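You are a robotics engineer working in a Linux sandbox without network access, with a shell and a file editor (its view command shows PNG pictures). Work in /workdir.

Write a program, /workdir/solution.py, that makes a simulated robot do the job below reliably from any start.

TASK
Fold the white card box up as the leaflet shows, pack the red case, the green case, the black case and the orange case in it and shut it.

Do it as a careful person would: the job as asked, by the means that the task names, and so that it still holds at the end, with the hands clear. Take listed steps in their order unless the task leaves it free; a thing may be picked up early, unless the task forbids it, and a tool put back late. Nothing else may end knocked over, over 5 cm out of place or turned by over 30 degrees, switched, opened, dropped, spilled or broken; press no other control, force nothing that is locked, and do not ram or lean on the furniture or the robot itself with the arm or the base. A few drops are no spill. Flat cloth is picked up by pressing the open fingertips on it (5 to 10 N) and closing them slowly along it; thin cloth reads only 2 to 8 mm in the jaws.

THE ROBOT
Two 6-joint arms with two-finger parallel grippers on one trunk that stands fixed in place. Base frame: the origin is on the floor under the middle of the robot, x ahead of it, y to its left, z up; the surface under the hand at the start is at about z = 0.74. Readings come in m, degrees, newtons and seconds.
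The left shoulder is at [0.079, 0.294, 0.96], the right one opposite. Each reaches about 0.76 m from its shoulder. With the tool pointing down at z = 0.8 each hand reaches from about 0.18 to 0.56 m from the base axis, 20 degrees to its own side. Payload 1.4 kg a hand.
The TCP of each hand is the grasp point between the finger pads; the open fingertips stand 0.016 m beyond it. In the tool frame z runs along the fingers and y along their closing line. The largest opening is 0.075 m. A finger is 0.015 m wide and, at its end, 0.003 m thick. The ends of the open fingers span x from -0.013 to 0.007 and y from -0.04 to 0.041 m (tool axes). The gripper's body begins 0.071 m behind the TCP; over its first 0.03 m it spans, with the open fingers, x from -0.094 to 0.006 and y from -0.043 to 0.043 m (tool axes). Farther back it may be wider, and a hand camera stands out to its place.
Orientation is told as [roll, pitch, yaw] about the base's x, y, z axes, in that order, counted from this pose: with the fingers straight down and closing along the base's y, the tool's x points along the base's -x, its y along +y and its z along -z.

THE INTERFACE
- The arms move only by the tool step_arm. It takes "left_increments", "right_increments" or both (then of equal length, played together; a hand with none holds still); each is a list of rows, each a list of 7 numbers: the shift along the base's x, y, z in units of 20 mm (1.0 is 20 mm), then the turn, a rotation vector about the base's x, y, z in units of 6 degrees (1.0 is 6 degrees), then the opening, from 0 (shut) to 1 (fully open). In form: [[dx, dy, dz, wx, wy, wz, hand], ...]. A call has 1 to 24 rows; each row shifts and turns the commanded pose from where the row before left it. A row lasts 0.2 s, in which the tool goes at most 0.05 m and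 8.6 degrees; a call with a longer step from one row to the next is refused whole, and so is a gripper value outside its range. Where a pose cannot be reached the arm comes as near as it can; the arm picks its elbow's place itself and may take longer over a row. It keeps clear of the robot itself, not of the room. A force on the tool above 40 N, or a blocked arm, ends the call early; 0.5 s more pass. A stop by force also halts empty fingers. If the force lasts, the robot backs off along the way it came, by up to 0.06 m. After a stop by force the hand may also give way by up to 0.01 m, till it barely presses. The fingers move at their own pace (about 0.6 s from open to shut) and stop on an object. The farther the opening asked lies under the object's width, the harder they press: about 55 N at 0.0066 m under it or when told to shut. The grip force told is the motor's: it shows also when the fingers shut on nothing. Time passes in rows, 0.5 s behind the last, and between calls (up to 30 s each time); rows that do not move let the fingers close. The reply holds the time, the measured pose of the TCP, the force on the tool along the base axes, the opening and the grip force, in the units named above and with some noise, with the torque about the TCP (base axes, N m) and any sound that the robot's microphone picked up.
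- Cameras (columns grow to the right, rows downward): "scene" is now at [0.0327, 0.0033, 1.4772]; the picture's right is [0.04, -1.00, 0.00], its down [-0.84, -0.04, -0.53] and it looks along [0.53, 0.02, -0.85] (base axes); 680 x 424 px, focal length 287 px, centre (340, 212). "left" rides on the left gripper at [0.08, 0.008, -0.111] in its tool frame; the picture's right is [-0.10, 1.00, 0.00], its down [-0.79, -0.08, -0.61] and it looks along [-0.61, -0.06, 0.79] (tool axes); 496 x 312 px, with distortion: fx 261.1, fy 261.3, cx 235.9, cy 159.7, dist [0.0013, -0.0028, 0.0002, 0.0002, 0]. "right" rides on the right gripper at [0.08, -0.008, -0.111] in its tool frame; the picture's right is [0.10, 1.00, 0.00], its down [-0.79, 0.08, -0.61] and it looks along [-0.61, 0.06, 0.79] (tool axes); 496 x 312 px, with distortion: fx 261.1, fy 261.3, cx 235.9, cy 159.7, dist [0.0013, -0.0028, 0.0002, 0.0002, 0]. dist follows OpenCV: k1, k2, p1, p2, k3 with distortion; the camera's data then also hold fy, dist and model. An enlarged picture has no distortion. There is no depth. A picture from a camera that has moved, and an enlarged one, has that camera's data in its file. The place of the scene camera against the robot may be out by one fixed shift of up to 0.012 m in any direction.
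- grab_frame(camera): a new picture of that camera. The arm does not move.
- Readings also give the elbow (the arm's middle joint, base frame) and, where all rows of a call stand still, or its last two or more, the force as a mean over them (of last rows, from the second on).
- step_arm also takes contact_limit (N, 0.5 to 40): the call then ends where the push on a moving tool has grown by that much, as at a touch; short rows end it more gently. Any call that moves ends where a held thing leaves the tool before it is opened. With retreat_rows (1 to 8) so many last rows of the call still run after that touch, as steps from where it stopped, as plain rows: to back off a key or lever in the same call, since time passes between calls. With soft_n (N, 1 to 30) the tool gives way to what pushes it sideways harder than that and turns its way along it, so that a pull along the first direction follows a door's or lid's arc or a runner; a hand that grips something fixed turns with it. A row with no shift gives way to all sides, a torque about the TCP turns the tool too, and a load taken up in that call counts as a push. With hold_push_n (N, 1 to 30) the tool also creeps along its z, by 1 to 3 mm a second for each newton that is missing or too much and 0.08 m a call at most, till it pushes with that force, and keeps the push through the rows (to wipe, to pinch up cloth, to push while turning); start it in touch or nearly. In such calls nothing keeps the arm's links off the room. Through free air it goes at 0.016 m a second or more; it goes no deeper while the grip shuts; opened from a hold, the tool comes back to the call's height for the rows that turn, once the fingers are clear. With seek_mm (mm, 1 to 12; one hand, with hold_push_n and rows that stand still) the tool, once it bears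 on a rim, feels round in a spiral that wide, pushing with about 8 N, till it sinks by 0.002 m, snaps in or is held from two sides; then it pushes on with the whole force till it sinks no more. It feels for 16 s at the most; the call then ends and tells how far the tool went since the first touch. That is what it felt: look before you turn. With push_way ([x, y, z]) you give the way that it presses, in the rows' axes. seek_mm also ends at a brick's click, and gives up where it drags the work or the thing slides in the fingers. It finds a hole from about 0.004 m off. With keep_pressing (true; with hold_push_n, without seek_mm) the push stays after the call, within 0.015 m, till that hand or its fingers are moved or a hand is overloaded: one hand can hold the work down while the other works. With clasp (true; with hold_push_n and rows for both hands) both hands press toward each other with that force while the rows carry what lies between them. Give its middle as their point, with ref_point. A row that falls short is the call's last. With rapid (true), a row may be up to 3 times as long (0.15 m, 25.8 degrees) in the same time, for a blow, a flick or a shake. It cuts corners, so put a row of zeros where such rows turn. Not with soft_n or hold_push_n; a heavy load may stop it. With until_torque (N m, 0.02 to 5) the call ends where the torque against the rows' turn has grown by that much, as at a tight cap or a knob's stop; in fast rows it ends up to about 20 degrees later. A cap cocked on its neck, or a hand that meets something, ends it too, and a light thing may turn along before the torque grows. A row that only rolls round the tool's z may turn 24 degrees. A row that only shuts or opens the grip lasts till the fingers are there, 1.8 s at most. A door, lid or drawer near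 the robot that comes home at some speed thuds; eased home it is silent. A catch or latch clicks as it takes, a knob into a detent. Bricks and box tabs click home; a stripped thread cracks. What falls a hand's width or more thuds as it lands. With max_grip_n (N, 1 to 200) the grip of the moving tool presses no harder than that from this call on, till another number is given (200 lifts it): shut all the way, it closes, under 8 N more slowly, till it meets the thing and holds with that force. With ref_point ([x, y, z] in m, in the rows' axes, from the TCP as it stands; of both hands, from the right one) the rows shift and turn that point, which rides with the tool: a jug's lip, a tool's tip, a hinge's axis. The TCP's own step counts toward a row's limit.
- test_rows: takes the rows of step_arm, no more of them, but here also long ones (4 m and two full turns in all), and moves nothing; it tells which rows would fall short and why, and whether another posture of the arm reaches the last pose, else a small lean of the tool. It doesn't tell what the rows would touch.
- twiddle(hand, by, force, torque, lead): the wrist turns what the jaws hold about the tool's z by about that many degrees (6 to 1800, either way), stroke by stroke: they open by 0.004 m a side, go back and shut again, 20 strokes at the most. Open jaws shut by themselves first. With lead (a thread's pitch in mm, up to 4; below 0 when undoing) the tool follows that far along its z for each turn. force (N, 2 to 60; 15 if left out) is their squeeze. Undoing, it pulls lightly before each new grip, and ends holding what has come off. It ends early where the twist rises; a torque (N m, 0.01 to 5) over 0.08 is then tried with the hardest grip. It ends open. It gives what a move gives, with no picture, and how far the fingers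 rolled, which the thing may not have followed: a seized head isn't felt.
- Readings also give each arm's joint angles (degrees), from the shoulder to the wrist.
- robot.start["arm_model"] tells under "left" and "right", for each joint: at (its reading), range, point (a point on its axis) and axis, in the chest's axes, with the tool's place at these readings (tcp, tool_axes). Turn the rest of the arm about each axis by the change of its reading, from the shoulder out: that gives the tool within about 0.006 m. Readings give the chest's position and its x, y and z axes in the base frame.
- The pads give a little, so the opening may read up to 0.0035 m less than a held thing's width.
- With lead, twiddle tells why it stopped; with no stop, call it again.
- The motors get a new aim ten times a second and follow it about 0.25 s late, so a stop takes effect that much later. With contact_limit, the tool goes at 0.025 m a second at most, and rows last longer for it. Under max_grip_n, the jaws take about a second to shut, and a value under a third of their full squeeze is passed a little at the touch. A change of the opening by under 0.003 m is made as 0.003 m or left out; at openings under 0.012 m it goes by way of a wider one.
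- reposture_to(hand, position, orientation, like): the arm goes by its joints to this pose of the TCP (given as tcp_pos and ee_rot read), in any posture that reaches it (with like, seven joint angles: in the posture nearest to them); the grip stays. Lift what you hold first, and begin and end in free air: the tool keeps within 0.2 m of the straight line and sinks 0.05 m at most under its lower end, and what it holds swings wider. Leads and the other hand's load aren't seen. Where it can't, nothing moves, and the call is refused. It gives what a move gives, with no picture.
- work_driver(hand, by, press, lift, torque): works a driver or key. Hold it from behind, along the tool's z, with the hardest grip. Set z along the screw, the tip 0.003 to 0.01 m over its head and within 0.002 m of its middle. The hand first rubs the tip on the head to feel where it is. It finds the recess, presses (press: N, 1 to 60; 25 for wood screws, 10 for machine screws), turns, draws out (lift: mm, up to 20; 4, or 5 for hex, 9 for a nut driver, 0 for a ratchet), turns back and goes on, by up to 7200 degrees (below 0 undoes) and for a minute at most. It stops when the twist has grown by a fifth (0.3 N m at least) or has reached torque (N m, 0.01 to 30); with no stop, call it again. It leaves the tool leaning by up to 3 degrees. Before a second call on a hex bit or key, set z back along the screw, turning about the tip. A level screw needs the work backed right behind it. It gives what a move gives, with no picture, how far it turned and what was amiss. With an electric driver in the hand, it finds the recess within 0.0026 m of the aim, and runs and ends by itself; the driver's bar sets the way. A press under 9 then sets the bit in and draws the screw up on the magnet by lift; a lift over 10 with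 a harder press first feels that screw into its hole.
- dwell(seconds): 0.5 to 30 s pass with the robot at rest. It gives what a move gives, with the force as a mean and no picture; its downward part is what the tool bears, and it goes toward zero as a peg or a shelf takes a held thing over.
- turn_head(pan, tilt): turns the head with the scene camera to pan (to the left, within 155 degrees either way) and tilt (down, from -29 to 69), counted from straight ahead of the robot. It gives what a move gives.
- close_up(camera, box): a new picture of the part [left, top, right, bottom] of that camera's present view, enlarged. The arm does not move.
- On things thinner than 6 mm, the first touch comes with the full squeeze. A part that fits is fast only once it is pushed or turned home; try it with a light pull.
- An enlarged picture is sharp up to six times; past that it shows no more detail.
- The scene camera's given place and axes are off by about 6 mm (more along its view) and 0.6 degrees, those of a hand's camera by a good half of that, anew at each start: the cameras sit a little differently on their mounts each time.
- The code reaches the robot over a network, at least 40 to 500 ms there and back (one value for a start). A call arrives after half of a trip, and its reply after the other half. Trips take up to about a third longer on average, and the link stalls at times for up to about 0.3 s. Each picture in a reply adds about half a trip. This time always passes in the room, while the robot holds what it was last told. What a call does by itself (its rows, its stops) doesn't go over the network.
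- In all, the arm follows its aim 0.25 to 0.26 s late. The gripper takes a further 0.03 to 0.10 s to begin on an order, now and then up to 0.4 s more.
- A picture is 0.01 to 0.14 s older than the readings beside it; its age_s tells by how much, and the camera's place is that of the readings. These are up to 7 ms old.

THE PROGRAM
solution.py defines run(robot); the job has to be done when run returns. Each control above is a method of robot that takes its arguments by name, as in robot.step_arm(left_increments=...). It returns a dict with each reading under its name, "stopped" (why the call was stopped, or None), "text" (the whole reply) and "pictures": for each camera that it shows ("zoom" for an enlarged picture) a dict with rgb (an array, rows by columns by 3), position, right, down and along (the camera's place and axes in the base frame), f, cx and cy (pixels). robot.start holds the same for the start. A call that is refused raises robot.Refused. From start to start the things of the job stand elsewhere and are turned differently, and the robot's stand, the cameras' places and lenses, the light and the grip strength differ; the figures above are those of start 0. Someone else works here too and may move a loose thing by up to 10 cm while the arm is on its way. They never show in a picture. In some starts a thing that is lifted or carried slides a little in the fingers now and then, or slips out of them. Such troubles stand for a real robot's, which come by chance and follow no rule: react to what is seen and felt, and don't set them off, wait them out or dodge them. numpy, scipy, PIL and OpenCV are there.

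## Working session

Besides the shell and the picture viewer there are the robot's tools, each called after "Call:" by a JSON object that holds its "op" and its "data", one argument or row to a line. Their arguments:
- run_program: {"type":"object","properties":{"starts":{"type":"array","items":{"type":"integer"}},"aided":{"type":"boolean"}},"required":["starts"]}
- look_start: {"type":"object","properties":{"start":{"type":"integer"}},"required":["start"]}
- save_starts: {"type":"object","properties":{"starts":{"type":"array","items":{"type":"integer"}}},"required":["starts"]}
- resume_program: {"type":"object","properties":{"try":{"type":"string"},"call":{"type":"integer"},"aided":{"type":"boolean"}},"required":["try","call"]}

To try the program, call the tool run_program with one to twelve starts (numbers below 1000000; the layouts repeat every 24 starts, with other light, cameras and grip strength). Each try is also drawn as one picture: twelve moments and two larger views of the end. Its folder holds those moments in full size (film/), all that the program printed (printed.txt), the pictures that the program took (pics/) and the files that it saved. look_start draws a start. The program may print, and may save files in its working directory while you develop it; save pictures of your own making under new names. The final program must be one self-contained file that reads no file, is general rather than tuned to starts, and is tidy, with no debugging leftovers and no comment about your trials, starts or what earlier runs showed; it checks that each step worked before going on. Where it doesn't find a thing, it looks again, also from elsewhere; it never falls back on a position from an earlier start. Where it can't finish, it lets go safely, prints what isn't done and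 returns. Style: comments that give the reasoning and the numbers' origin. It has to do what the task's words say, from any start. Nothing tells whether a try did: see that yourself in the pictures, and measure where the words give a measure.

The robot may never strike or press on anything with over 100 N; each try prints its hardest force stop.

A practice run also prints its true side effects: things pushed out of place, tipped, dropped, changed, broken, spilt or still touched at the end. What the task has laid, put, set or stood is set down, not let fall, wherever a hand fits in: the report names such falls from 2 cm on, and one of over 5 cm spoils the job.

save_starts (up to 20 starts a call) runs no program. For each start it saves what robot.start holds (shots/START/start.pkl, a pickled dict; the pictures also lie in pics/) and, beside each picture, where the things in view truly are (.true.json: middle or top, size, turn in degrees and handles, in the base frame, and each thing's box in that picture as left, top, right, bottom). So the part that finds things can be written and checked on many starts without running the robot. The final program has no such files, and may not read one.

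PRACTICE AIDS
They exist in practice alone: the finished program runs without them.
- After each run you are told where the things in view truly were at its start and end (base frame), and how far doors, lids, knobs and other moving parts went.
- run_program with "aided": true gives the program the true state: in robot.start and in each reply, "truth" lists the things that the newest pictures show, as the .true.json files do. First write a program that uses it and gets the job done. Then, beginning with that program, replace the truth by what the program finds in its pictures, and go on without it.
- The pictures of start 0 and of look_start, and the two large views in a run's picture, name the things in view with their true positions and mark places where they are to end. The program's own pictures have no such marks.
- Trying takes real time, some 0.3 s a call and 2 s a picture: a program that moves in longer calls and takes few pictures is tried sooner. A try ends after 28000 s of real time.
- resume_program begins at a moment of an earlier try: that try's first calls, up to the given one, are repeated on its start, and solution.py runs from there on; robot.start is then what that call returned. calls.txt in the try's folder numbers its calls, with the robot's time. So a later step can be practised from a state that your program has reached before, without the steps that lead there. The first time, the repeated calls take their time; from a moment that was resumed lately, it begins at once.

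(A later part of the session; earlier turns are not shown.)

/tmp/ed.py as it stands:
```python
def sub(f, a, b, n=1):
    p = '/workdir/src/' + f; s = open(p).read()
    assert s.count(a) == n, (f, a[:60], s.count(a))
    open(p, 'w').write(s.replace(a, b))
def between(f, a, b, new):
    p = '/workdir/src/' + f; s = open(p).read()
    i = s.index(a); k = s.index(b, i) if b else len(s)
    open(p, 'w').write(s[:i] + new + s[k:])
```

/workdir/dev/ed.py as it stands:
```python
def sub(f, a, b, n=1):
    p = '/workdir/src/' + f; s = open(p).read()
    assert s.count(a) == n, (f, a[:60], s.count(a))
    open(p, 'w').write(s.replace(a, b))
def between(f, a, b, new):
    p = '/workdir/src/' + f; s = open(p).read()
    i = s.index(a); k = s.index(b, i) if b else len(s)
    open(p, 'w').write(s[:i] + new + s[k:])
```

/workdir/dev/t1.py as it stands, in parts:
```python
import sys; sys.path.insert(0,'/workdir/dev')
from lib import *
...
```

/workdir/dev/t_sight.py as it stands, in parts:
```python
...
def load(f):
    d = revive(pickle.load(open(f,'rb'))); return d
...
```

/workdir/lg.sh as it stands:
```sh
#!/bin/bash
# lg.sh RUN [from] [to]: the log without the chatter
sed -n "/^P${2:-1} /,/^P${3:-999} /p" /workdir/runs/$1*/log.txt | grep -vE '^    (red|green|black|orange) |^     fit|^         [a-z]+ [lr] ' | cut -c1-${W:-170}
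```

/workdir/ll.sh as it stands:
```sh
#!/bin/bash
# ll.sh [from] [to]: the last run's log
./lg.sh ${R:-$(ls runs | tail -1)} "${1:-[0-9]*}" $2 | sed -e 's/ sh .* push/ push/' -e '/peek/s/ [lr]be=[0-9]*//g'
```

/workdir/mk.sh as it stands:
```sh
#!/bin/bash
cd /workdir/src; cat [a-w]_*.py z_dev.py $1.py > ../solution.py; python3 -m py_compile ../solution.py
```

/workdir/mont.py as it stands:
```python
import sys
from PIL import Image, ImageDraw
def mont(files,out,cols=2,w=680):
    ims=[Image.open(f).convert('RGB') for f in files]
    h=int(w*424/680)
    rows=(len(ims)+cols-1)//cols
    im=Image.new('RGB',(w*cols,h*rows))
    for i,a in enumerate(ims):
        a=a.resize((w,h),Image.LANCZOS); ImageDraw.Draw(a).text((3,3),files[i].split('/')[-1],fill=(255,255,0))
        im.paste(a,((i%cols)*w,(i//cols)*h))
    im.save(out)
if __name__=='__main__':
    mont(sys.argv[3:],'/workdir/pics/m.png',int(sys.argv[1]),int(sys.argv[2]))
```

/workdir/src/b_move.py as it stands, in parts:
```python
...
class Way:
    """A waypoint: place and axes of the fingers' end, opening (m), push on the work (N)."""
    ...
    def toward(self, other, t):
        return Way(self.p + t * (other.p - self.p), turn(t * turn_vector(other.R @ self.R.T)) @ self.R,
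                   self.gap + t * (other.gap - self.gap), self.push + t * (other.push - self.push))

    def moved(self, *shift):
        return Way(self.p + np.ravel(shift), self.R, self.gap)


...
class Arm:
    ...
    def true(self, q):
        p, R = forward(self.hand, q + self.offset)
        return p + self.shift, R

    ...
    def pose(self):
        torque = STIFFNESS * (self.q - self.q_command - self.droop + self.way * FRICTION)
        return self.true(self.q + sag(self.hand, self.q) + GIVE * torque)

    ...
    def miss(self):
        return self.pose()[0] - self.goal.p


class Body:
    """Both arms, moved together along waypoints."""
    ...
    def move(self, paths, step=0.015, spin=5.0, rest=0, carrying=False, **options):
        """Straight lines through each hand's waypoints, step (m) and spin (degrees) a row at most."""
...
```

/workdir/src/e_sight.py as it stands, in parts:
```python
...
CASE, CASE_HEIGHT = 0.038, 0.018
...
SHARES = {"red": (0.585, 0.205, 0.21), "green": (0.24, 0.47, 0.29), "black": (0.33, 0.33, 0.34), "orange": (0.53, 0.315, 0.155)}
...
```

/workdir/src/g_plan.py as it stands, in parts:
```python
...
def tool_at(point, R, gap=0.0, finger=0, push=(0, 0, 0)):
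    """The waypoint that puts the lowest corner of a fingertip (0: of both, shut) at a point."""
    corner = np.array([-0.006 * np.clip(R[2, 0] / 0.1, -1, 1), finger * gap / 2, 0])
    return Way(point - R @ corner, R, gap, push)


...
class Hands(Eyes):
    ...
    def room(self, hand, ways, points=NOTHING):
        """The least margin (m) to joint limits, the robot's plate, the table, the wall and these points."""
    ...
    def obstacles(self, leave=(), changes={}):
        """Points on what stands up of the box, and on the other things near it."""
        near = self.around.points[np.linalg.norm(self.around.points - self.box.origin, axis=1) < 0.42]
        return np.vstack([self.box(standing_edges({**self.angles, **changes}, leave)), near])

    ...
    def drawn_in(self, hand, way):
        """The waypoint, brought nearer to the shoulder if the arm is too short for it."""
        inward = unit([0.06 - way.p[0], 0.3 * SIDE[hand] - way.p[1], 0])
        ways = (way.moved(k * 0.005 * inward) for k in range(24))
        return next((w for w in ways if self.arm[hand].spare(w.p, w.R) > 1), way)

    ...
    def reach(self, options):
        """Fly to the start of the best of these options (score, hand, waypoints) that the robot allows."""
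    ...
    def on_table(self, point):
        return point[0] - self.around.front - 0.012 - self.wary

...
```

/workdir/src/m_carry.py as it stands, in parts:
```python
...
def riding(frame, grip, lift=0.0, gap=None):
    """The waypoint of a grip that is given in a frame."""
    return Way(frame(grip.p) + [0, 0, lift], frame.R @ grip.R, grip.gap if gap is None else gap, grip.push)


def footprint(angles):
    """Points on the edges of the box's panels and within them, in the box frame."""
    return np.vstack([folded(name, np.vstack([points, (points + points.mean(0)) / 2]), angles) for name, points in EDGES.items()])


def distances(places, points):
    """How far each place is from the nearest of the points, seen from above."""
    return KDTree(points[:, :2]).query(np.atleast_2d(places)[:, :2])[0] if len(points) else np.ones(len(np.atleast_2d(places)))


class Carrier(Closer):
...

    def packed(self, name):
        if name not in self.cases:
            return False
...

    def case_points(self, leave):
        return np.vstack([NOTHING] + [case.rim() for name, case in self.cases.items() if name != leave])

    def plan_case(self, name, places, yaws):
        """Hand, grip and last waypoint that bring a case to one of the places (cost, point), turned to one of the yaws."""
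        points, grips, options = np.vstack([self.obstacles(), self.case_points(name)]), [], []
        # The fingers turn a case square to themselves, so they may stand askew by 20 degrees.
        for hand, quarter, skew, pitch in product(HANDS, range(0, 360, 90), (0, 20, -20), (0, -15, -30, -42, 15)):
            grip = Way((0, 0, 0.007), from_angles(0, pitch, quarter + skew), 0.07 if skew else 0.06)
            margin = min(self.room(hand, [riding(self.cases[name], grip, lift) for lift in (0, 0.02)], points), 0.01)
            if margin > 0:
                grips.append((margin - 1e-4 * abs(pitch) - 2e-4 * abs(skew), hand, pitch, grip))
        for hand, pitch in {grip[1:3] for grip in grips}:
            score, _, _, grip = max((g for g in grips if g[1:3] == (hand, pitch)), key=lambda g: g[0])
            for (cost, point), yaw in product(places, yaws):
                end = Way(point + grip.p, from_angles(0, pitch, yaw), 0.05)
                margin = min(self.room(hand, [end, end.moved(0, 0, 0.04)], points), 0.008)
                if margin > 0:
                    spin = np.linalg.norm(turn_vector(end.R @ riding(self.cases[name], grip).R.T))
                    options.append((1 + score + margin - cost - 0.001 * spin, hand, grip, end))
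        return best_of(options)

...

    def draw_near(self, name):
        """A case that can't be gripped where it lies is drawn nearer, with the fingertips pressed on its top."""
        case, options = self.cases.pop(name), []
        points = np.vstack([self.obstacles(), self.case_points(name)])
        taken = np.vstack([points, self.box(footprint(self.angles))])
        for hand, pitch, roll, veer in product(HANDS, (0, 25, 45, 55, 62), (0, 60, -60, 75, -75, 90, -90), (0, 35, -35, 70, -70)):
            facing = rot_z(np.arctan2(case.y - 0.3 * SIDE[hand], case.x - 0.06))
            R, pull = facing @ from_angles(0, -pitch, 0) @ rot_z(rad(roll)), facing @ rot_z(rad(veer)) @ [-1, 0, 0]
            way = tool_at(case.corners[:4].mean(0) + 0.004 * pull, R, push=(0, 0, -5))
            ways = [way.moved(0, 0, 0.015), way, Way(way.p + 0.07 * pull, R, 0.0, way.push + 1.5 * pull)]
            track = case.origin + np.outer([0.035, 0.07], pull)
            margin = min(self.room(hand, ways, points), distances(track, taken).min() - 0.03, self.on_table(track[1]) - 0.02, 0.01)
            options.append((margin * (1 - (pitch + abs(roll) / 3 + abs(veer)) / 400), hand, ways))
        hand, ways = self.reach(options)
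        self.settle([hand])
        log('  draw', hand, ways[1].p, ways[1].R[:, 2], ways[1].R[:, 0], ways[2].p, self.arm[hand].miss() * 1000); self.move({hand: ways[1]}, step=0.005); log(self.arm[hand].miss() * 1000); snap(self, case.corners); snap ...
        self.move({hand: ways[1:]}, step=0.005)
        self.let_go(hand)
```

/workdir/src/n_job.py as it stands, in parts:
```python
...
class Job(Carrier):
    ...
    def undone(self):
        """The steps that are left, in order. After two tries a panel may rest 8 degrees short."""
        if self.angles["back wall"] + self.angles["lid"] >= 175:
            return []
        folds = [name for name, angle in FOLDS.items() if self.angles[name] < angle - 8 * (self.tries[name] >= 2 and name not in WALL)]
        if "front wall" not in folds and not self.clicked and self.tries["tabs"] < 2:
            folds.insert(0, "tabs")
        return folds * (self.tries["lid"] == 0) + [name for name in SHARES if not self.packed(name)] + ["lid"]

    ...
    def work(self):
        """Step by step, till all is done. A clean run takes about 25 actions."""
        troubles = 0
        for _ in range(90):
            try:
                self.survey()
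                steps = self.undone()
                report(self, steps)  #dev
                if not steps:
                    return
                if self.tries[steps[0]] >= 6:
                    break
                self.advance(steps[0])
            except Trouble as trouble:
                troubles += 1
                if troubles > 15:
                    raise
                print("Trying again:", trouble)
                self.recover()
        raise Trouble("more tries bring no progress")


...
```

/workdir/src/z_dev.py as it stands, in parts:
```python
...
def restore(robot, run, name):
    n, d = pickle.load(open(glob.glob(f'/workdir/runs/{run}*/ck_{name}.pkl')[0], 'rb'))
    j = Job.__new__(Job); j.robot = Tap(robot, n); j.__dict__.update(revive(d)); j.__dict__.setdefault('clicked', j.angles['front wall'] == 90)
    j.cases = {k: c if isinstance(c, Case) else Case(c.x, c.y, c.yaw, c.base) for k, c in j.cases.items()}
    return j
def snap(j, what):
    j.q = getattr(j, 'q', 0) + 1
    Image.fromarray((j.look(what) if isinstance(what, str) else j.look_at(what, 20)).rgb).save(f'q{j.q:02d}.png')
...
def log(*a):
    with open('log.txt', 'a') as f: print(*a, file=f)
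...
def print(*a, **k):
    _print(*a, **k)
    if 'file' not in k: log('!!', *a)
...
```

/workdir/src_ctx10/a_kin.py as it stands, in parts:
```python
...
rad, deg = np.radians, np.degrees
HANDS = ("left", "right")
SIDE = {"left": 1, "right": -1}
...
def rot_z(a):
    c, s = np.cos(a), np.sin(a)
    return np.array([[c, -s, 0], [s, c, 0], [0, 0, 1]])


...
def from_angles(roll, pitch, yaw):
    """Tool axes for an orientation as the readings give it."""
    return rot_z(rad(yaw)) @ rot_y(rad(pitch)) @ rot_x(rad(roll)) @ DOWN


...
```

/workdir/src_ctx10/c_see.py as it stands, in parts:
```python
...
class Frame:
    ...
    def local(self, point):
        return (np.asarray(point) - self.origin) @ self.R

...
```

Call:
{"op": "resume_program", "data": {
  "try": "093_start3",
  "call": 680,
  "aided": true
}}

```text
start 3: the program ran to its end; ended at 1274 s after 49 calls; force stops 0; side effects: none; picture: runs/094_start3/film.png
truly, at the start (base frame, m): white card box middle [0.461, -0.013, 0.741], turned -110.0 degrees; red case middle [0.374, 0.185, 0.749], turned 82.0 degrees; white card box inside top [0.463, -0.014, 0.743], turned -110.0 degrees; green case middle [0.584, 0.141, 0.749], turned 146.0 degrees; black case middle [0.373, -0.266, 0.749], turned -115.0 degrees; orange case middle [0.32, -0.186, 0.749], turned 106.0 degrees; white card box inner wall middle [0.336, 0.032, 0.741], turned to 0.0 degrees (shut 90.0, open 0.0); white card box wall top middle [0.359, 0.024, 0.741], turned to -0.0 degrees (shut 90.0, open 0.0); white card box front wall middle [0.383, 0.015, 0.741], turned to -0.0 degrees (shut 90.0, open 0.0); white card box left front ear middle [0.417, 0.117, 0.741], turned to -0.0 degrees (shut 90.0,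 open 0.0); white card box right front ear middle [0.344, -0.086, 0.741], turned to -0.0 degrees (shut 90.0, open 0.0); white card box left side middle [0.498, 0.089, 0.741], turned to 0.0 degrees (shut 90.0, open 0.0); white card box right side middle [0.424, -0.115, 0.741], turned to 0.0 degrees (shut 90.0, open 0.0); white card box right back ear middle [0.502, -0.143, 0.741], turned to 0.0 degrees (shut 90.0, open 0.0); white card box back wall middle [0.539, -0.041, 0.741], turned to -0.0 degrees (shut 90.0, open 0.0); white card box left back ear middle [0.575, 0.06, 0.741], turned to 0.0 degrees (shut 90.0, open 0.0)
truly, at the end (base frame, m): white card box middle [0.376, 0.017, 0.741], turned -1.0 degrees; red case middle [0.35, 0.041, 0.752], turned 0.0 degrees; white card box inside top [0.376, 0.019, 0.743], turned -1.0 degrees; green case middle [0.407, 0.044, 0.752], turned -1.0 degrees; black case middle [0.346, -0.002, 0.752], turned -91.0 degrees; orange case middle [0.409, 0.004, 0.76], turned 89.0 degrees; slim brass core middle [0.34, -0.38, 0.751], turned -90.0 degrees; stout brass core middle [0.34, -0.44, 0.751], turned -90.0 degrees; yellow mould half middle [0.43, -0.41, 0.748], turned -90.0 degrees; pressure plate middle [0.325, -0.55, 0.744], turned -90.0 degrees; brass sprue bush middle [0.52, -0.41, 0.762], turned -90.0 degrees; mould clamp middle [0.46, -0.55, 0.776], turned -90.0 degrees; bush block middle [0.52, -0.41, 0.75], turned -90.0 degrees; thumb nut middle [0.34, -0.665, 0.747], turned -90.0 degrees; white card box left back ear middle [0.315, 0.077, 0.763], turned to 89.3 degrees (shut 90.0, open 0.0); white card box back wall middle [0.377, 0.08, 0.763], turned to 87.3 degrees (shut 90.0, open 0.0)
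truly, parts that move: white card box inner wall turns from 90 (shut) to 0 (open) degrees: 0 at the start, 0 to 110 on the way, 85.7 at the end; white card box wall top turns from 90 (shut) to 0 (open) degrees: -0 at the start, -0 to 97.9 on the way, 93.5 at the end; white card box front wall turns from 90 (shut) to 0 (open) degrees: -0 at the start, -0 to 90.9 on the way, 89.3 at the end; white card box left front ear turns from 90 (shut) to 0 (open) degrees: -0 at the start, -1 to 172 on the way, 89.5 at the end; white card box right front ear turns from 90 (shut) to 0 (open) degrees: -0 at the start, -0.4 to 172 on the way, 89.5 at the end; white card box left side turns from 90 (shut) to 0 (open) degrees: 0 at the start, 0 to 134.7 on the way, 89.7 at the end; white card box right side turns from 90 (shut) to 0 (open) degrees: 0 at the start, 0 to 134.3 on the way, 89.7 at the end; white card box right back ear turns from 90 (shut) to 0 (open) degrees: 0 at the start, -0.4 to 172 on the way, 89.3 at the end
```

```bash
cd /workdir && ./ll.sh | grep -v "fit " | cut -c1-150 | sed -e 's/fw=.. wt=.. iw=.. //' | tail -19; cd runs/094_start3; python3 - <<'EOF'
import pickle,glob
for f in sorted(glob.glob('s*.pkl')):
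    print([o for o in pickle.load(open(f,'rb'))['truth'] if o['name']=='orange case'])
EOF
cd ../..; python3 mont.py 3 440 runs/094_start3/s*.png runs/093_start3/s23.png
```

```text
     bw l [ 72. 153.] miss [ 2. -0. -0.] push [-1.2  0.6] gap 2.6
        peek 15 lid=12 flap=40 ls=90 lfe=91 lw=92 rs=90 rfe=91
     bw l [18. 96.] miss [-2.  0. -2.] push [-2.2  0. ] gap 0.0
        peek 16 bw=76 lid=8 flap=44 lfe=91 lw=92 rfe=91 rw=93
     bw l [17. 41.] miss [-2.  2. -3.] push [-1.3 -3. ] gap 74.6
        peek 17 bw=91 lid=51 flap=44 lfe=91 rfe=91
     bw l [ 2. 28.] miss [ 1.  3. -4.] push [-1. -3.] gap 65.8
        peek 18 bw=91 lid=60 flap=44 lw=92 rw=93
     bw l [ 1. 28.] miss [-0.  2. -5.] push [-5.2 -3. ] gap 66.0
        peek 19 bw=87 lid=65 flap=98 lfe=90 rfe=90
     fw r [-13.  47.] miss [-1. -1. -7.] push [-5.1 -2.4] gap 0.0
     bw l [ 2. 20.] miss [-0.  3. -4.] push [-5.1 -7. ] gap 66.0
        peek 20 bw=86 lid=83 flap=96 lfe=90 rfe=90
     bw l [ 2. 17.] miss [ 0.  2. -5.] push [-1. -6.] gap 66.0
        peek 21 bw=86 lid=86 flap=91 lfe=90 rfe=90
     bw l [3. 6.] miss [ 2.  4. -5.] push [-1. -8.] gap 66.0
        peek 22 bw=87 lid=96 flap=83 lfe=90 rfe=90
 s25 (0.3774, 0.0177, 89.1) [1.4 0.4 0. ] [0. 0.] bw=87 lid=95 flap=84 ls=90 lfe=90 lbe=91 lw=94 rs=90 rfe=90 rbe=91 rw=94
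P24 call 729 t 1273 cpu 6: [] 
[{'name': 'orange case', 'centre': [0.409, 0.007, 0.76], 'size': [0.038, 0.038, 0.018], 'yaw': 89.0, 'tilt': 29, 'foot_top_z': [0.743, 0.777]}]
[{'name': 'orange case', 'centre': [0.409, 0.004, 0.76], 'size': [0.038, 0.038, 0.018], 'yaw': 89.0, 'tilt': 29, 'foot_top_z': [0.743, 0.777]}]
```

```bash
cd /workdir && cat > /tmp/e2.py <<'EOF'
import sys; sys.path.insert(0, '/workdir/dev')
from ed import *
between('m_carry.py', "    def packed(self, name):", "    def case_points(", '''    def packed(self, name):
        """Is the case in the box, clear of the flap's way?"""
        if name not in self.cases:
            return False
        u, v, _ = self.box.local(self.cases[name].corners).T
        return u.min() > -0.047 and u.max() < 0.061 and abs(v).max() < 0.076

    def unpacked(self):
        """The cases still to be packed, with any that lies so near to an earlier one that it may lean on it."""
        done = []
        for name in filter(self.packed, SHARES):
            if all(np.linalg.norm(self.cases[name].origin - self.cases[earlier].origin) > 0.041 for earlier in done):
                done.append(name)
        return [name for name in SHARES if name not in done]

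''')
sub('n_job.py', "[name for name in SHARES if not self.packed(name)] + [\"lid\"]", "self.unpacked() + [\"lid\"]")
EOF
python3 /tmp/e2.py; cat > src/x1.py <<'EOF'
def run(robot):
    global PEEK, STOP
    PEEK = True
    STOP = lambda j, steps: 'wing' in steps[0] or j.tries[steps[0]] > 1
    j = restore(robot, '093_start2', 13)
    try: j.work()
    except Stop: pass
EOF
./mk.sh x1
```

```text
(no output)
```

Call:
{"op": "resume_program", "data": {
  "try": "093_start2",
  "call": 389,
  "aided": true
}}

```text
start 2: the program ran to its end; ended at 687 s after 61 calls; force stops 0; side effects: none; picture: runs/095_start2/film.png
truly, at the start (base frame, m): white card box middle [0.483, -0.074, 0.741], turned 39.0 degrees; red case middle [0.587, 0.096, 0.749], turned -85.0 degrees; white card box inside top [0.482, -0.073, 0.743], turned 39.0 degrees; green case middle [0.735, 0.075, 0.749], turned 168.0 degrees; black case middle [0.44, -0.269, 0.749], turned 146.0 degrees; orange case middle [0.333, -0.302, 0.749], turned -1.0 degrees; white card box left front ear middle [0.453, -0.208, 0.741], turned to -0.0 degrees (shut 90.0, open 0.0); slim brass core middle [0.39, -0.38, 0.751], turned -90.0 degrees; white card box left side middle [0.399, -0.142, 0.741], turned to 0.0 degrees (shut 90.0, open 0.0); stout brass core middle [0.39, -0.44, 0.751], turned -90.0 degrees; yellow mould half middle [0.48, -0.41, 0.748], turned -90.0 degrees; white card box left back ear middle [0.347, -0.077, 0.741], turned to 0.0 degrees (shut 90.0, open 0.0); white card box front wall middle [0.535, -0.139, 0.741], turned to -0.0 degrees (shut 90.0, open 0.0); white card box wall top middle [0.551, -0.158, 0.741], turned to -0.0 degrees (shut 90.0, open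 0.0); white card box inner wall middle [0.566, -0.177, 0.741], turned to 0.0 degrees (shut 90.0, open 0.0); bush block middle [0.57, -0.41, 0.75], turned -90.0 degrees
truly, at the end (base frame, m): white card box middle [0.421, 0.03, 0.742], turned 0.0 degrees; red case middle [0.496, 0.386, 0.749], turned -91.0 degrees; white card box inside top [0.421, 0.032, 0.743], turned 0.0 degrees; green case middle [0.735, 0.075, 0.749], turned 168.0 degrees; black case middle [0.44, -0.269, 0.749], turned 146.0 degrees; orange case middle [0.333, -0.302, 0.749], turned -1.0 degrees; slim brass core middle [0.39, -0.38, 0.751], turned -90.0 degrees; stout brass core middle [0.39, -0.44, 0.751], turned -90.0 degrees; pressure plate middle [0.375, -0.55, 0.744], turned -90.0 degrees; white card box lid flap middle [0.419, 0.265, 0.742], turned to 0.0 degrees (shut 90.0, open 0.0); yellow mould half middle [0.48, -0.41, 0.748], turned -90.0 degrees; white card box left lid wing middle [0.322, 0.193, 0.742], turned to 0.1 degrees (shut 90.0, open 0.0); white card box lid middle [0.42, 0.191, 0.742], turned to 0.0 degrees (shut 90.0, open 0.0); mould clamp middle [0.51, -0.55, 0.776], turned -90.0 degrees; brass sprue bush middle [0.57, -0.41, 0.762], turned -90.0 degrees; thumb nut middle [0.39, -0.665, 0.747], turned -90.0 degrees
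truly, parts that move: white card box left front ear turns from 90 (shut) to 0 (open) degrees: -0 at the start, -0.3 to 172 on the way, 89.5 at the end; white card box left side turns from 90 (shut) to 0 (open) degrees: 0 at the start, 0 to 134.3 on the way, 88.7 at the end; white card box left back ear turns from 90 (shut) to 0 (open) degrees: 0 at the start, -0.3 to 172 on the way, 88.7 at the end; white card box front wall turns from 90 (shut) to 0 (open) degrees: -0 at the start, -0 to 90.5 on the way, 89.4 at the end; white card box wall top turns from 90 (shut) to 0 (open) degrees: -0 at the start, -0 to 98.2 on the way, 80.6 at the end; white card box inner wall turns from 90 (shut) to 0 (open) degrees: 0 at the start, 0 to 109.2 on the way, 98.3 at the end; white card box lid flap turns from 90 (shut) to 0 (open) degrees: 0 at the start, 0 to 0 on the way, 0 at the end; white card box right lid wing turns from 90 (shut) to 0 (open) degrees: 0 at the start, 0 to 0.1 on the way, 0.1 at the end
```

```bash
cd /workdir && ./ll.sh | grep -v "fit \|fw r" | cut -c1-150 | tr -s ' '; cat > src/x1.py <<'EOF'
def run(robot):
    global PEEK, STOP
    STOP = lambda j, steps: steps[0] == 'lid'
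    j = restore(robot, '093_start2', 21)
    try: j.work()
    except Stop: pass
EOF
./mk.sh x1
```

```text
P14 call 391 t 0 cpu 2: ['front wall'] 0
 plan 0.0237 right {'flip': -1, 'lean': -12}
 check 0.25
 peek 6 fw=81 wt=77 iw=6 ls=74 lfe=115 rs=72 rfe=117
 peek 7 fw=83 wt=78 iw=7 ls=85 lfe=90 rs=86 rfe=89
 peek 8 fw=89 wt=82 iw=10 ls=87 lfe=97 rs=87 rfe=97
 peek 9 fw=90 wt=98 iw=47 ls=92 lfe=92 rs=92 rfe=92
 peek 10 fw=90 wt=71 iw=109 bw=-1 ls=88 lfe=90 rs=88 rfe=90
 press 10 [-70. 48. 49.] False
 peek 11 fw=90 wt=72 iw=108 bw=-1 ls=88 lfe=90 rs=88 rfe=90
 press 16 [-69. 49. 48.] False
 peek 12 fw=90 wt=73 iw=107 ls=88 lfe=90 rs=88 rfe=90
 press 21 [-70. 51. 48.] False
 peek 13 fw=90 wt=74 iw=106 ls=88 lfe=90 rs=88 rfe=90
 press 25 [-71. 52. 46.] False
 peek 14 fw=90 wt=76 iw=104 ls=88 lfe=90 rs=88 rfe=90
 press 28 [-71. 54. 43.] False
 peek 15 fw=90 wt=78 iw=102 ls=89 lfe=90 rs=89 rfe=90
 press 31 [-71. 55. 43.] False
 peek 16 fw=90 wt=79 iw=101 ls=89 lfe=90 rs=89 rfe=90
 << 443 step_arm heard: click, click
 s16 (0.4229, 0.0292, 90.4) [ 1.9 -0.8 0.4] [0. 0.] fw=90 wt=94 iw=95 ls=88 lfe=94 lbe=90 rs=91 rfe=91 rbe=88
P15 call 450 t 686 cpu 7: ['right wing'] 0
```

Call:
{"op": "resume_program", "data": {
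  "try": "093_start2",
  "call": 715,
  "aided": true
}}

```text
start 2: the program crashed; ended at 1231 s after 91 calls; force stops 1, the hardest at 40 N; side effects: none; picture: runs/096_start2/film.png
truly, at the start (base frame, m): white card box middle [0.483, -0.074, 0.741], turned 39.0 degrees; red case middle [0.587, 0.096, 0.749], turned -85.0 degrees; white card box inside top [0.482, -0.073, 0.743], turned 39.0 degrees; green case middle [0.735, 0.075, 0.749], turned 168.0 degrees; black case middle [0.44, -0.269, 0.749], turned 146.0 degrees; orange case middle [0.333, -0.302, 0.749], turned -1.0 degrees; white card box left front ear middle [0.453, -0.208, 0.741], turned to -0.0 degrees (shut 90.0, open 0.0); slim brass core middle [0.39, -0.38, 0.751], turned -90.0 degrees; white card box left side middle [0.399, -0.142, 0.741], turned to 0.0 degrees (shut 90.0, open 0.0); stout brass core middle [0.39, -0.44, 0.751], turned -90.0 degrees; yellow mould half middle [0.48, -0.41, 0.748], turned -90.0 degrees; white card box left back ear middle [0.347, -0.077, 0.741], turned to 0.0 degrees (shut 90.0, open 0.0); white card box front wall middle [0.535, -0.139, 0.741], turned to -0.0 degrees (shut 90.0, open 0.0); white card box wall top middle [0.551, -0.158, 0.741], turned to -0.0 degrees (shut 90.0, open 0.0); white card box inner wall middle [0.566, -0.177, 0.741], turned to 0.0 degrees (shut 90.0, open 0.0); bush block middle [0.57, -0.41, 0.75], turned -90.0 degrees
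truly, at the end (base frame, m): white card box middle [0.44, 0.051, 0.742], turned 1.0 degrees; red case middle [0.472, 0.073, 0.752], turned -180.0 degrees; white card box inside top [0.44, 0.053, 0.743], turned 1.0 degrees; green case middle [0.651, 0.091, 0.749], turned 174.0 degrees; black case middle [0.44, -0.269, 0.749], turned 146.0 degrees; orange case middle [0.333, -0.302, 0.749], turned -1.0 degrees; slim brass core middle [0.39, -0.38, 0.751], turned -90.0 degrees; stout brass core middle [0.39, -0.44, 0.751], turned -90.0 degrees; pressure plate middle [0.375, -0.55, 0.744], turned -90.0 degrees; white card box left lid wing middle [0.356, 0.214, 0.757], turned to 91.4 degrees (shut 90.0, open 0.0); white card box lid flap middle [0.437, 0.281, 0.754], turned to 46.0 degrees (shut 90.0, open 0.0); yellow mould half middle [0.48, -0.41, 0.748], turned -90.0 degrees; white card box lid middle [0.438, 0.212, 0.742], turned to 0.1 degrees (shut 90.0, open 0.0); mould clamp middle [0.51, -0.55, 0.776], turned -90.0 degrees; brass sprue bush middle [0.57, -0.41, 0.762], turned -90.0 degrees; thumb nut middle [0.39, -0.665, 0.747], turned -90.0 degrees
truly, parts that move: white card box left front ear turns from 90 (shut) to 0 (open) degrees: -0 at the start, -0 to 114.6 on the way, 89.5 at the end; white card box left side turns from 90 (shut) to 0 (open) degrees: 0 at the start, 0 to 92.1 on the way, 88.5 at the end; white card box left back ear turns from 90 (shut) to 0 (open) degrees: 0 at the start, 0 to 89 on the way, 88.5 at the end; white card box front wall turns from 90 (shut) to 0 (open) degrees: -0 at the start, -0 to 91.4 on the way, 89.4 at the end; white card box wall top turns from 90 (shut) to 0 (open) degrees: -0 at the start, -0 to 97.1 on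 the way, 79.5 at the end; white card box inner wall turns from 90 (shut) to 0 (open) degrees: 0 at the start, 0 to 109.7 on the way, 99.4 at the end; white card box lid flap turns from 90 (shut) to 0 (open) degrees: 0 at the start, 0 to 89.2 on the way, 46 at the end; white card box left lid wing turns from 90 (shut) to 0 (open) degrees: 0 at the start, 0 to 172 on the way, 91.4 at the end
Trying again: a move was cut short: stopped in row 8 (left hand): the force on the tool passed its limit at 40 N (the readings are from after the stop); the commanded pose is now the measured one
Trying again: the left hand can't reach [0.66 0.09 0.78]
Trying again: the left hand can't reach [0.66 0.09 0.78]
Traceback (most recent call last):
  File "solution.py", line 2283, in run
    try: j.work()
         ~~~~~~^^
  File "solution.py", line 2173, in work
    raise Trouble("more tries bring no progress")
<run_path>.Trouble: more tries bring no progress
```

```bash
cd /workdir && ./ll.sh | grep -v "fw r\|^ s" | cut -c1-150 | tr -s ' '; python3 mont.py 4 330 runs/096_start2/q0[1-8].png
```

```text
P22 call 717 t 0 cpu 2: ['green'] 0
 draw left [0.73 0.07 0.76] [ 0.67 -0.22 -0.71] [ 0.13 0.97 -0.18] [0.67 0.09 0.76] [-1. 0.67 -1.35]
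[-0.7 0.67 -0.68]
!! Trying again: a move was cut short: stopped in row 8 (left hand): the force on the tool passed its limit at 40 N (the readings are from after the s
 fit green (0.7263, 0.0832, 4.2) 0.07
P23 call 736 t 1125 cpu 3: ['green'] 1
 draw left [0.72 0.08 0.76] [ 0.67 -0.22 -0.71] [-0.07 0.93 -0.35] [0.66 0.1 0.76] [ 4.05 -0.83 5.18]
[ 6.42 -3.31 17.16]
 fit green (0.6991, 0.0842, -4.6) 0.09
P24 call 753 t 1153 cpu 5: ['green'] 2
 draw left [0.7 0.08 0.76] [ 0.67 -0.23 -0.71] [-0.06 0.93 -0.35] [0.63 0.1 0.76] [ 0.98 -0.36 -0.04]
[-6.47 0.5 -3.34]
 fit green (0.6837, 0.0882, 3.1) 0.11
P25 call 769 t 1178 cpu 6: ['green'] 3
 draw left [0.68 0.09 0.76] [ 0.67 -0.23 -0.71] [-0.61 -0.71 -0.35] [0.62 0.12 0.76] [ 4.17 -0.92 4.62]
[11.4 -2.92 17.82]
 fit green (0.6532, 0.0907, -5.1) 0.09
P26 call 784 t 1199 cpu 8: ['green'] 4
 fit green (0.6584, 0.0879, 81.6) 0.1
 seen green [ 5.2 -2.8]
!! Trying again: the left hand can't reach [0.66 0.09 0.78]
 fit green (0.6532, 0.0907, -5.3) 0.09
P27 call 795 t 1214 cpu 9: ['green'] 5
 fit green (0.6591, 0.0877, 82.0) 0.1
 seen green [ 5.9 -2.9]
!! Trying again: the left hand can't reach [0.66 0.09 0.78]
 fit green (0.6532, 0.0907, 84.7) 0.09
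P28 call 806 t 1230 cpu 10: ['green'] 6
```

View /workdir/pics/m.png

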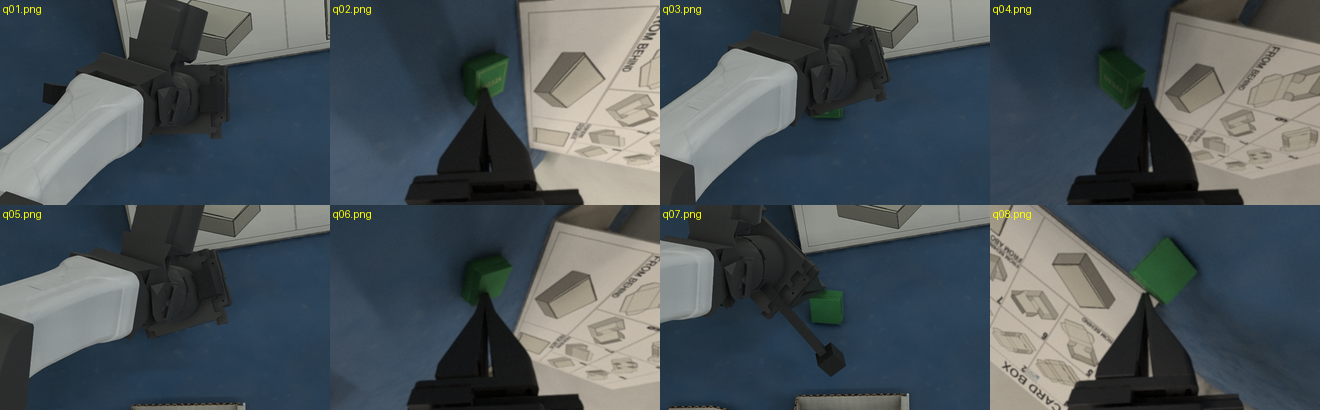

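```bash
cd /workdir && sed -n 28,127p src/a_kin.py; python3 - <<'EOF'
import json,glob,numpy as np
for s in range(16):
    t=json.load(open(glob.glob(f'/workdir/shots/{s}/pics/*scene*.true.json')[0]))
    t=t if isinstance(t,list) else t.get('things',t)
    print(s,[round(float(np.hypot(o['centre'][0]-.06,abs(o['centre'][1])-.3)),2) for o in t if o['name'].endswith(' case')],end='; ')
EOF
```

```text
# ---------------------------------------------------------------- geometry

def rot_x(a):
    c, s = np.cos(a), np.sin(a)
    return np.array([[1, 0, 0], [0, c, -s], [0, s, c]])


def rot_y(a):
    c, s = np.cos(a), np.sin(a)
    return np.array([[c, 0, s], [0, 1, 0], [-s, 0, c]])


def rot_z(a):
    c, s = np.cos(a), np.sin(a)
    return np.array([[c, -s, 0], [s, c, 0], [0, 0, 1]])


def turn(vector):
    return cv2.Rodrigues(np.asarray(vector, float))[0]


def turn_vector(R):
    return Rotation.from_matrix(R).as_rotvec()


def unit(v):
    return np.asarray(v, float) / np.linalg.norm(v)


def wrap(a, period=2 * np.pi):
    return (a + period / 2) % period - period / 2


DOWN = np.diag([-1.0, 1.0, -1.0])


def from_angles(roll, pitch, yaw):
    """Tool axes for an orientation as the readings give it."""
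    return rot_z(rad(yaw)) @ rot_y(rad(pitch)) @ rot_x(rad(roll)) @ DOWN


# ---------------------------------------------------------------- the arms
# Link lengths and joint ranges are those of robot.start["arm_model"], without its idle third
# joint. Poses in this program are those of the middle of the fingers' end, not of the TCP.

LOW = rad([-148, -88, 2, -88, 2, -118])
HIGH = rad([173, 118, 175, 88, 178, 118])
LEVEL = np.array([[0.0, 0, 1], [0, 1, 0], [-1, 0, 0]])   # tool axes of the straight wrist
TIP = np.array([0.001, 0, 0.016])                        # the fingers' end, from the TCP
WRIST = np.array([0.045, 0, 0.1823])                     # the fingers' end, from the wrist
GAP = 0.075


def chain(hand, q):
    """Points and axes of the six joints, then place and axes of the fingers' end."""
    s = SIDE[hand]
    R1 = rot_z(-s * q[0])
    R2 = R1 @ rot_y(q[1])
    R3 = R2 @ rot_y(q[2] - np.pi / 2)
    R4 = R3 @ rot_y(q[3])
    R5 = R4 @ rot_z(s * (q[4] - np.pi / 2))
    R = R5 @ rot_x(-s * q[5]) @ LEVEL
    points = np.cumsum([[0.06, 0.3 * s, 0.96], R1 @ [0.02, 0, 0], R2 @ [0, 0, 0.264],
                        R3 @ [0.245, 0, 0.06], R4 @ [0.074, 0, 0], [0, 0, 0]], axis=0)
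    axes = np.array([[0, 0, -s], R1[:, 1], R1[:, 1], R1[:, 1], s * R4[:, 2], -s * R5[:, 0]])
    return points, axes, points[5] + R @ WRIST, R


def forward(hand, q):
    return chain(hand, q)[2:]


def inverse(hand, p, R):
    """Joint angles with the elbow up, or None where the arm is too short."""
    s = SIDE[hand]
    w = p - R @ WRIST - [0.06, 0.3 * s, 0.96]
    swing = np.arctan2(w[1], w[0])
    M = rot_z(-swing) @ R @ LEVEL.T
    pitch = np.arctan2(-M[2, 0], M[0, 0])
    out, up = np.hypot(w[0], w[1]) - 0.02 - 0.074 * np.cos(pitch), w[2] + 0.074 * np.sin(pitch)
    upper, fore = 0.264, np.hypot(0.245, 0.06)
    c = (out ** 2 + up ** 2 - upper ** 2 - fore ** 2) / (2 * upper * fore)
    if abs(c) > 1:
        return None
    bend = np.arccos(c)
    shoulder = np.arctan2(out, up) - np.arctan2(fore * np.sin(bend), upper + fore * c)
    elbow = bend + np.arctan2(0.06, 0.245)
    return np.array([-s * swing, shoulder, elbow, pitch - shoulder - elbow + np.pi / 2,
                     np.pi / 2 + s * np.arcsin(np.clip(M[1, 0], -1, 1)),
                     -s * np.arctan2(-M[1, 2], M[1, 1])])


def sag(hand, q):
    """The two wrist hinges give 0.8 degrees per N m under the gripper's weight."""
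    points, axes, _, R = chain(hand, q)
    out = np.zeros(6)
    for j in (3, 4):
        lever = 1.05 * (points[5] - points[j]) + 0.7 * 0.07 * R[:, 2]
        out[j] = rad(0.8) * axes[j] @ np.cross(lever, [0, 0, -9.81])
    return out
0 [0.33, 0.41, 0.42, 0.35]; 1 [0.29, 0.35, 0.3, 0.46]; 2 [0.57, 0.71, 0.38, 0.27]; 3 [0.33, 0.55, 0.31, 0.28]; 4 [0.37, 0.4, 0.39, 0.46]; 5 [0.34, 0.46, 0.4, 0.38]; 6 [0.21, 0.44, 0.28, 0.28]; 7 [0.37, 0.45, 0.42, 0.22]; 8 [0.37, 0.39, 0.46, 0.38]; 9 [0.35, 0.49, 0.39, 0.6]; 10 [0.55, 0.42, 0.41, 0.6]; 11 [0.32, 0.3, 0.33, 0.46]; 12 [0.31, 0.49, 0.54, 0.33]; 13 [0.5, 0.58, 0.22, 0.32]; 14 [0.29, 0.43, 0.39, 0.3]; 15 [0.3, 0.57, 0.37, 0.64]; 
```

```bash
cd /workdir && cat > src/x1.py <<'EOF'
def run(robot):
    global PEEK, STOP
    STOP = lambda j, steps: j.tries['green'] > 1
    j = restore(robot, '093_start2', 21)
    send = Body.send
    def s2(self, rows, **o):
        try: return send(self, rows, **o)
        finally:
            a = self.arm['left']
            if a.goal.p[0] > .5: log('  q', len(rows['left']), deg(a.q).round(1), deg(a.q_command - a.q).round(1), a.force.round(), (a.pose()[0] * 1000).round())
    Body.send = s2
    try: j.work()
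    except Stop: pass
EOF
./mk.sh x1
```

```text
(no output)
```

Call:
{"op": "resume_program", "data": {
  "try": "093_start2",
  "call": 715
}}

```text
start 2: the program ran to its end; ended at 1154 s after 38 calls; force stops 1, the hardest at 40 N; side effects: none; picture: runs/097_start2/film.png
truly, at the start (base frame, m): white card box middle [0.483, -0.074, 0.741], turned 39.0 degrees; red case middle [0.587, 0.096, 0.749], turned -85.0 degrees; white card box inside top [0.482, -0.073, 0.743], turned 39.0 degrees; green case middle [0.735, 0.075, 0.749], turned 168.0 degrees; black case middle [0.44, -0.269, 0.749], turned 146.0 degrees; orange case middle [0.333, -0.302, 0.749], turned -1.0 degrees; white card box left front ear middle [0.453, -0.208, 0.741], turned to -0.0 degrees (shut 90.0, open 0.0); slim brass core middle [0.39, -0.38, 0.751], turned -90.0 degrees; white card box left side middle [0.399, -0.142, 0.741], turned to 0.0 degrees (shut 90.0, open 0.0); stout brass core middle [0.39, -0.44, 0.751], turned -90.0 degrees; yellow mould half middle [0.48, -0.41, 0.748], turned -90.0 degrees; white card box left back ear middle [0.347, -0.077, 0.741], turned to 0.0 degrees (shut 90.0, open 0.0); white card box front wall middle [0.535, -0.139, 0.741], turned to -0.0 degrees (shut 90.0, open 0.0); white card box wall top middle [0.551, -0.158, 0.741], turned to -0.0 degrees (shut 90.0, open 0.0); white card box inner wall middle [0.566, -0.177, 0.741], turned to 0.0 degrees (shut 90.0, open 0.0); bush block middle [0.57, -0.41, 0.75], turned -90.0 degrees
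truly, at the end (base frame, m): white card box middle [0.44, 0.051, 0.742], turned 1.0 degrees; red case middle [0.472, 0.073, 0.752], turned -180.0 degrees; white card box inside top [0.44, 0.053, 0.743], turned 1.0 degrees; green case middle [0.694, 0.086, 0.749], turned -15.0 degrees; black case middle [0.44, -0.269, 0.749], turned 146.0 degrees; orange case middle [0.333, -0.302, 0.749], turned -1.0 degrees; slim brass core middle [0.39, -0.38, 0.751], turned -90.0 degrees; stout brass core middle [0.39, -0.44, 0.751], turned -90.0 degrees; pressure plate middle [0.375, -0.55, 0.744], turned -90.0 degrees; white card box left lid wing middle [0.356, 0.214, 0.757], turned to 91.4 degrees (shut 90.0, open 0.0); white card box lid flap middle [0.437, 0.281, 0.754], turned to 46.0 degrees (shut 90.0, open 0.0); yellow mould half middle [0.48, -0.41, 0.748], turned -90.0 degrees; white card box lid middle [0.438, 0.212, 0.742], turned to 0.1 degrees (shut 90.0, open 0.0); mould clamp middle [0.51, -0.55, 0.776], turned -90.0 degrees; brass sprue bush middle [0.57, -0.41, 0.762], turned -90.0 degrees; thumb nut middle [0.39, -0.665, 0.747], turned -90.0 degrees
truly, parts that move: white card box left front ear turns from 90 (shut) to 0 (open) degrees: -0 at the start, -0 to -0 on the way, -0 at the end; white card box left side turns from 90 (shut) to 0 (open) degrees: 0 at the start, 0 to 0 on the way, 0 at the end; white card box left back ear turns from 90 (shut) to 0 (open) degrees: 0 at the start, 0 to 88.5 on the way, 88.5 at the end; white card box front wall turns from 90 (shut) to 0 (open) degrees: -0 at the start, -0 to 89.4 on the way, 89.4 at the end; white card box wall top turns from 90 (shut) to 0 (open) degrees: -0 at the start, -0 to 79.5 on the way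, 79.5 at the end; white card box inner wall turns from 90 (shut) to 0 (open) degrees: 0 at the start, 0 to 99.4 on the way, 99.4 at the end; white card box left lid wing turns from 90 (shut) to 0 (open) degrees: 91.4 at the start, 91.4 to 91.4 on the way, 91.4 at the end; white card box lid flap turns from 90 (shut) to 0 (open) degrees: 46 at the start, 46 to 46 on the way, 46 at the end
Trying again: a move was cut short: stopped in row 8 (left hand): the force on the tool passed its limit at 40 N (the readings are from after the stop); the commanded pose is now the measured one
```

```bash
cd /workdir && grep -v "^ s\|^    " runs/097_start2/log.txt | cut -c1-130 | tr -s ' '
```

```text
P22 call 717 t 0 cpu 1: ['green'] 0
 q 25 [ 23.6 82.3 27.4 21.7 94.7 -72.2] [ 0.1 -2.7 6.8 -3.5 0. -0.4] [-3. 1. 1.] [737. 76. 774.]
 q 1 [ 24.1 80.4 33.7 17.9 94.8 -71.8] [ 0.1 -4.1 5.5 -2.5 -0.2 0.3] [ 5. -1. -3.] [730. 74. 761.]
 q 1 [ 24.2 79.3 34.3 18.1 94.3 -71.3] [-0.1 -3.8 5. -2.2 -0.4 0. ] [ 3. -2. -0.] [729. 70. 770.]
 q 1 [ 24.1 79.3 32.1 18.8 94.7 -71.8] [ 0. -3.9 6.1 -2.9 -0. -0.3] [-2. 1. -0.] [736. 70. 784.]
 draw left [0.73 0.07 0.76] [ 0.67 -0.22 -0.71] [ 0.13 0.97 -0.18] [0.67 0.09 0.76] [ 3.07 -0.38 9.78]
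 q 3 [ 24. 83.8 27.4 21.2 94.7 -71.8] [-0.1 -0.6 8.1 0.6 -1.2 0.5] [-0. -1. 9.] [734. 73. 759.]
[ 1.45 2.42 -0.33]
 q 15 [ 24.6 71.6 54.9 7.7 95.1 -71.3] [0. 0. 0. 0. 0. 0.] [-1. -0. 0.] [699. 81. 743.]
!! Trying again: a move was cut short: stopped in row 8 (left hand): the force on the tool passed its limit at 40 N (the readings 
 q 1 [ 24.4 71.4 55.4 7.8 94.7 -71.9] [-0.3 -0.7 0.1 -0.5 0.1 -0.1] [ 4. -2. -0.] [698. 83. 742.]
 q 3 [ 24.4 71.5 55.3 7.9 94.7 -71.9] [-0.3 -0.7 0.2 -0.6 0.1 -0.1] [ 2. -1. 1.] [697. 83. 742.]
 q 5 [ 24.5 64.4 63.6 7.3 94.8 -71.7] [ 0. -1.1 0.2 -1.3 0.3 0. ] [ 2. -1. -1.] [682. 89. 765.]
P23 call 736 t 1125 cpu 3: ['green'] 1
 q 41 [ 23.6 72.5 43.9 15. 94.3 -56.9] [ 0.3 1.4 -0.7 -0.8 0.5 -0.3] [0. 1. 1.] [715. 79. 781.]
 q 1 [ 23.6 73.3 43.5 13.7 94.2 -57. ] [ 0.4 1.8 -2. 0.2 0.7 -0.2] [-3. 1. 1.] [720. 77. 779.]
 q 1 [ 23.5 73.9 42.2 14.4 94.2 -57.2] [ 0.4 1.8 -1.5 0.6 0.6 0.2] [-4. 2. 2.] [721. 78. 779.]
 q 1 [ 23.6 74.2 42.5 12.9 94.6 -56.7] [ 0.3 1.5 -0.8 2.2 0.3 0.5] [-2. 2. 3.] [724. 76. 779.]
 draw left [0.72 0.08 0.76] [ 0.67 -0.22 -0.71] [-0.06 0.93 -0.35] [0.65 0.1 0.76] [ 5.93 -1.79 4.27]
 q 3 [ 23.7 74.6 42.4 12.8 94.2 -56.5] [ 0.2 3.9 2.1 5.1 -0.5 1.1] [ 0. -0. 7.] [725. 74. 777.]
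[ 6.68 -3.39 17.04]
 q 15 [ 24.3 57.9 81.8 -4.7 93.9 -55.5] [0.3 0.7 1.2 4.8 0.5 0.7] [ 4. -1. 2.] [639. 101. 742.]
 q 3 [ 24.3 55.9 82.1 -5.1 94.5 -55.9] [ 0.3 -1. -1.1 -0.5 0.8 -0.1] [-0. 0. -1.] [643. 102. 759.]
P24 call 753 t 1153 cpu 4: ['green'] 2
```

```bash
cd /workdir && cat > /tmp/e3.py <<'EOF'
import sys; sys.path.insert(0, '/workdir/dev')
from ed import *
between('m_carry.py', "    def draw_near(self, name):", None, '''    def draw_near(self, name):
        """A case that can't be gripped where it lies is raked nearer, with the shut fingers laid over its far edge."""
        case, options = self.cases.pop(name), []
        points = np.vstack([self.obstacles(), self.case_points(name)])
        taken = np.vstack([points, self.box(footprint(self.angles))])
        for hand, pitch, roll, veer, over in product(HANDS, (25, 45, 52, 58), (0, 60, -60, 90, -90, 105, -105), (0, 35, -35, 70, -70), (0.012, 0.006, -0.01)):
            facing = rot_z(np.arctan2(case.y - 0.3 * SIDE[hand], case.x - 0.06))
            R, pull = facing @ from_angles(0, -pitch, 0) @ rot_z(rad(roll)), facing @ rot_z(rad(veer)) @ [-1, 0, 0]
            edge = case.corners[:4].mean(0) - pull * CASE / 2 / abs(pull @ case.R).max()
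            way = tool_at(edge - over * pull - [0, 0, max(over, 0) / 2], R, push=(0, 0, -3))
            ways = [way.moved(0, 0, 0.03), way, Way(way.p + 0.07 * pull, R, 0.0, way.push + 1.5 * pull)]
            track = case.origin + np.outer([0.035, 0.07], pull)
            margin = min(self.room(hand, ways, points), distances(track, taken).min() - 0.03, self.on_table(track[1]) - 0.02, 0.01)
            options.append((margin * (1 + 40 * over - (pitch + abs(roll) / 3 + abs(veer)) / 400), hand, ways))
        hand, ways = self.reach(options)
        log('  draw', hand, ways[1].p, ways[1].R[:, 2], ways[1].R[:, 0], (ways[1].p - case.origin) * 1000, self.arm[hand].miss() * 1000); self.move({hand: ways[1]}, step=0.005); log(self.arm[hand].miss() * 1000); snap(self, hand)  #dev
        self.move({hand: ways[1:]}, step=0.004)
        self.move({hand: [Way(), self.drawn_in(hand, ways[2].toward(ways[0], 0.25).moved(0, 0, 0.015))]}, step=0.006)
''')
sub('m_carry.py', '''            margin = min(self.room(hand, [riding(self.cases[name], grip, lift) for lift in (0, 0.02)], points), 0.01)
''', '''            way = riding(self.cases[name], grip)
            # The hand's camera may find the case some millimetres farther off.
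            margin = min(self.room(hand, [way, way.moved(0, 0, 0.02)], points), self.room(hand, [way.moved(0.01, -0.005 * SIDE[hand], 0.02)]), 0.01)
''')
sub('n_job.py', "self.tries[steps[0]] >= 6", "self.tries[steps[0]] >= 8")
EOF
python3 /tmp/e3.py; cat > src/x1.py <<'EOF'
def run(robot):
    global PEEK, STOP
    STOP = lambda j, steps: steps[0] == 'lid' or j.tries[steps[0]] > 4
    j = restore(robot, '093_start2', 21)
    try: j.work()
    except Stop: pass
EOF
./mk.sh x1
```

```text
(no output)
```

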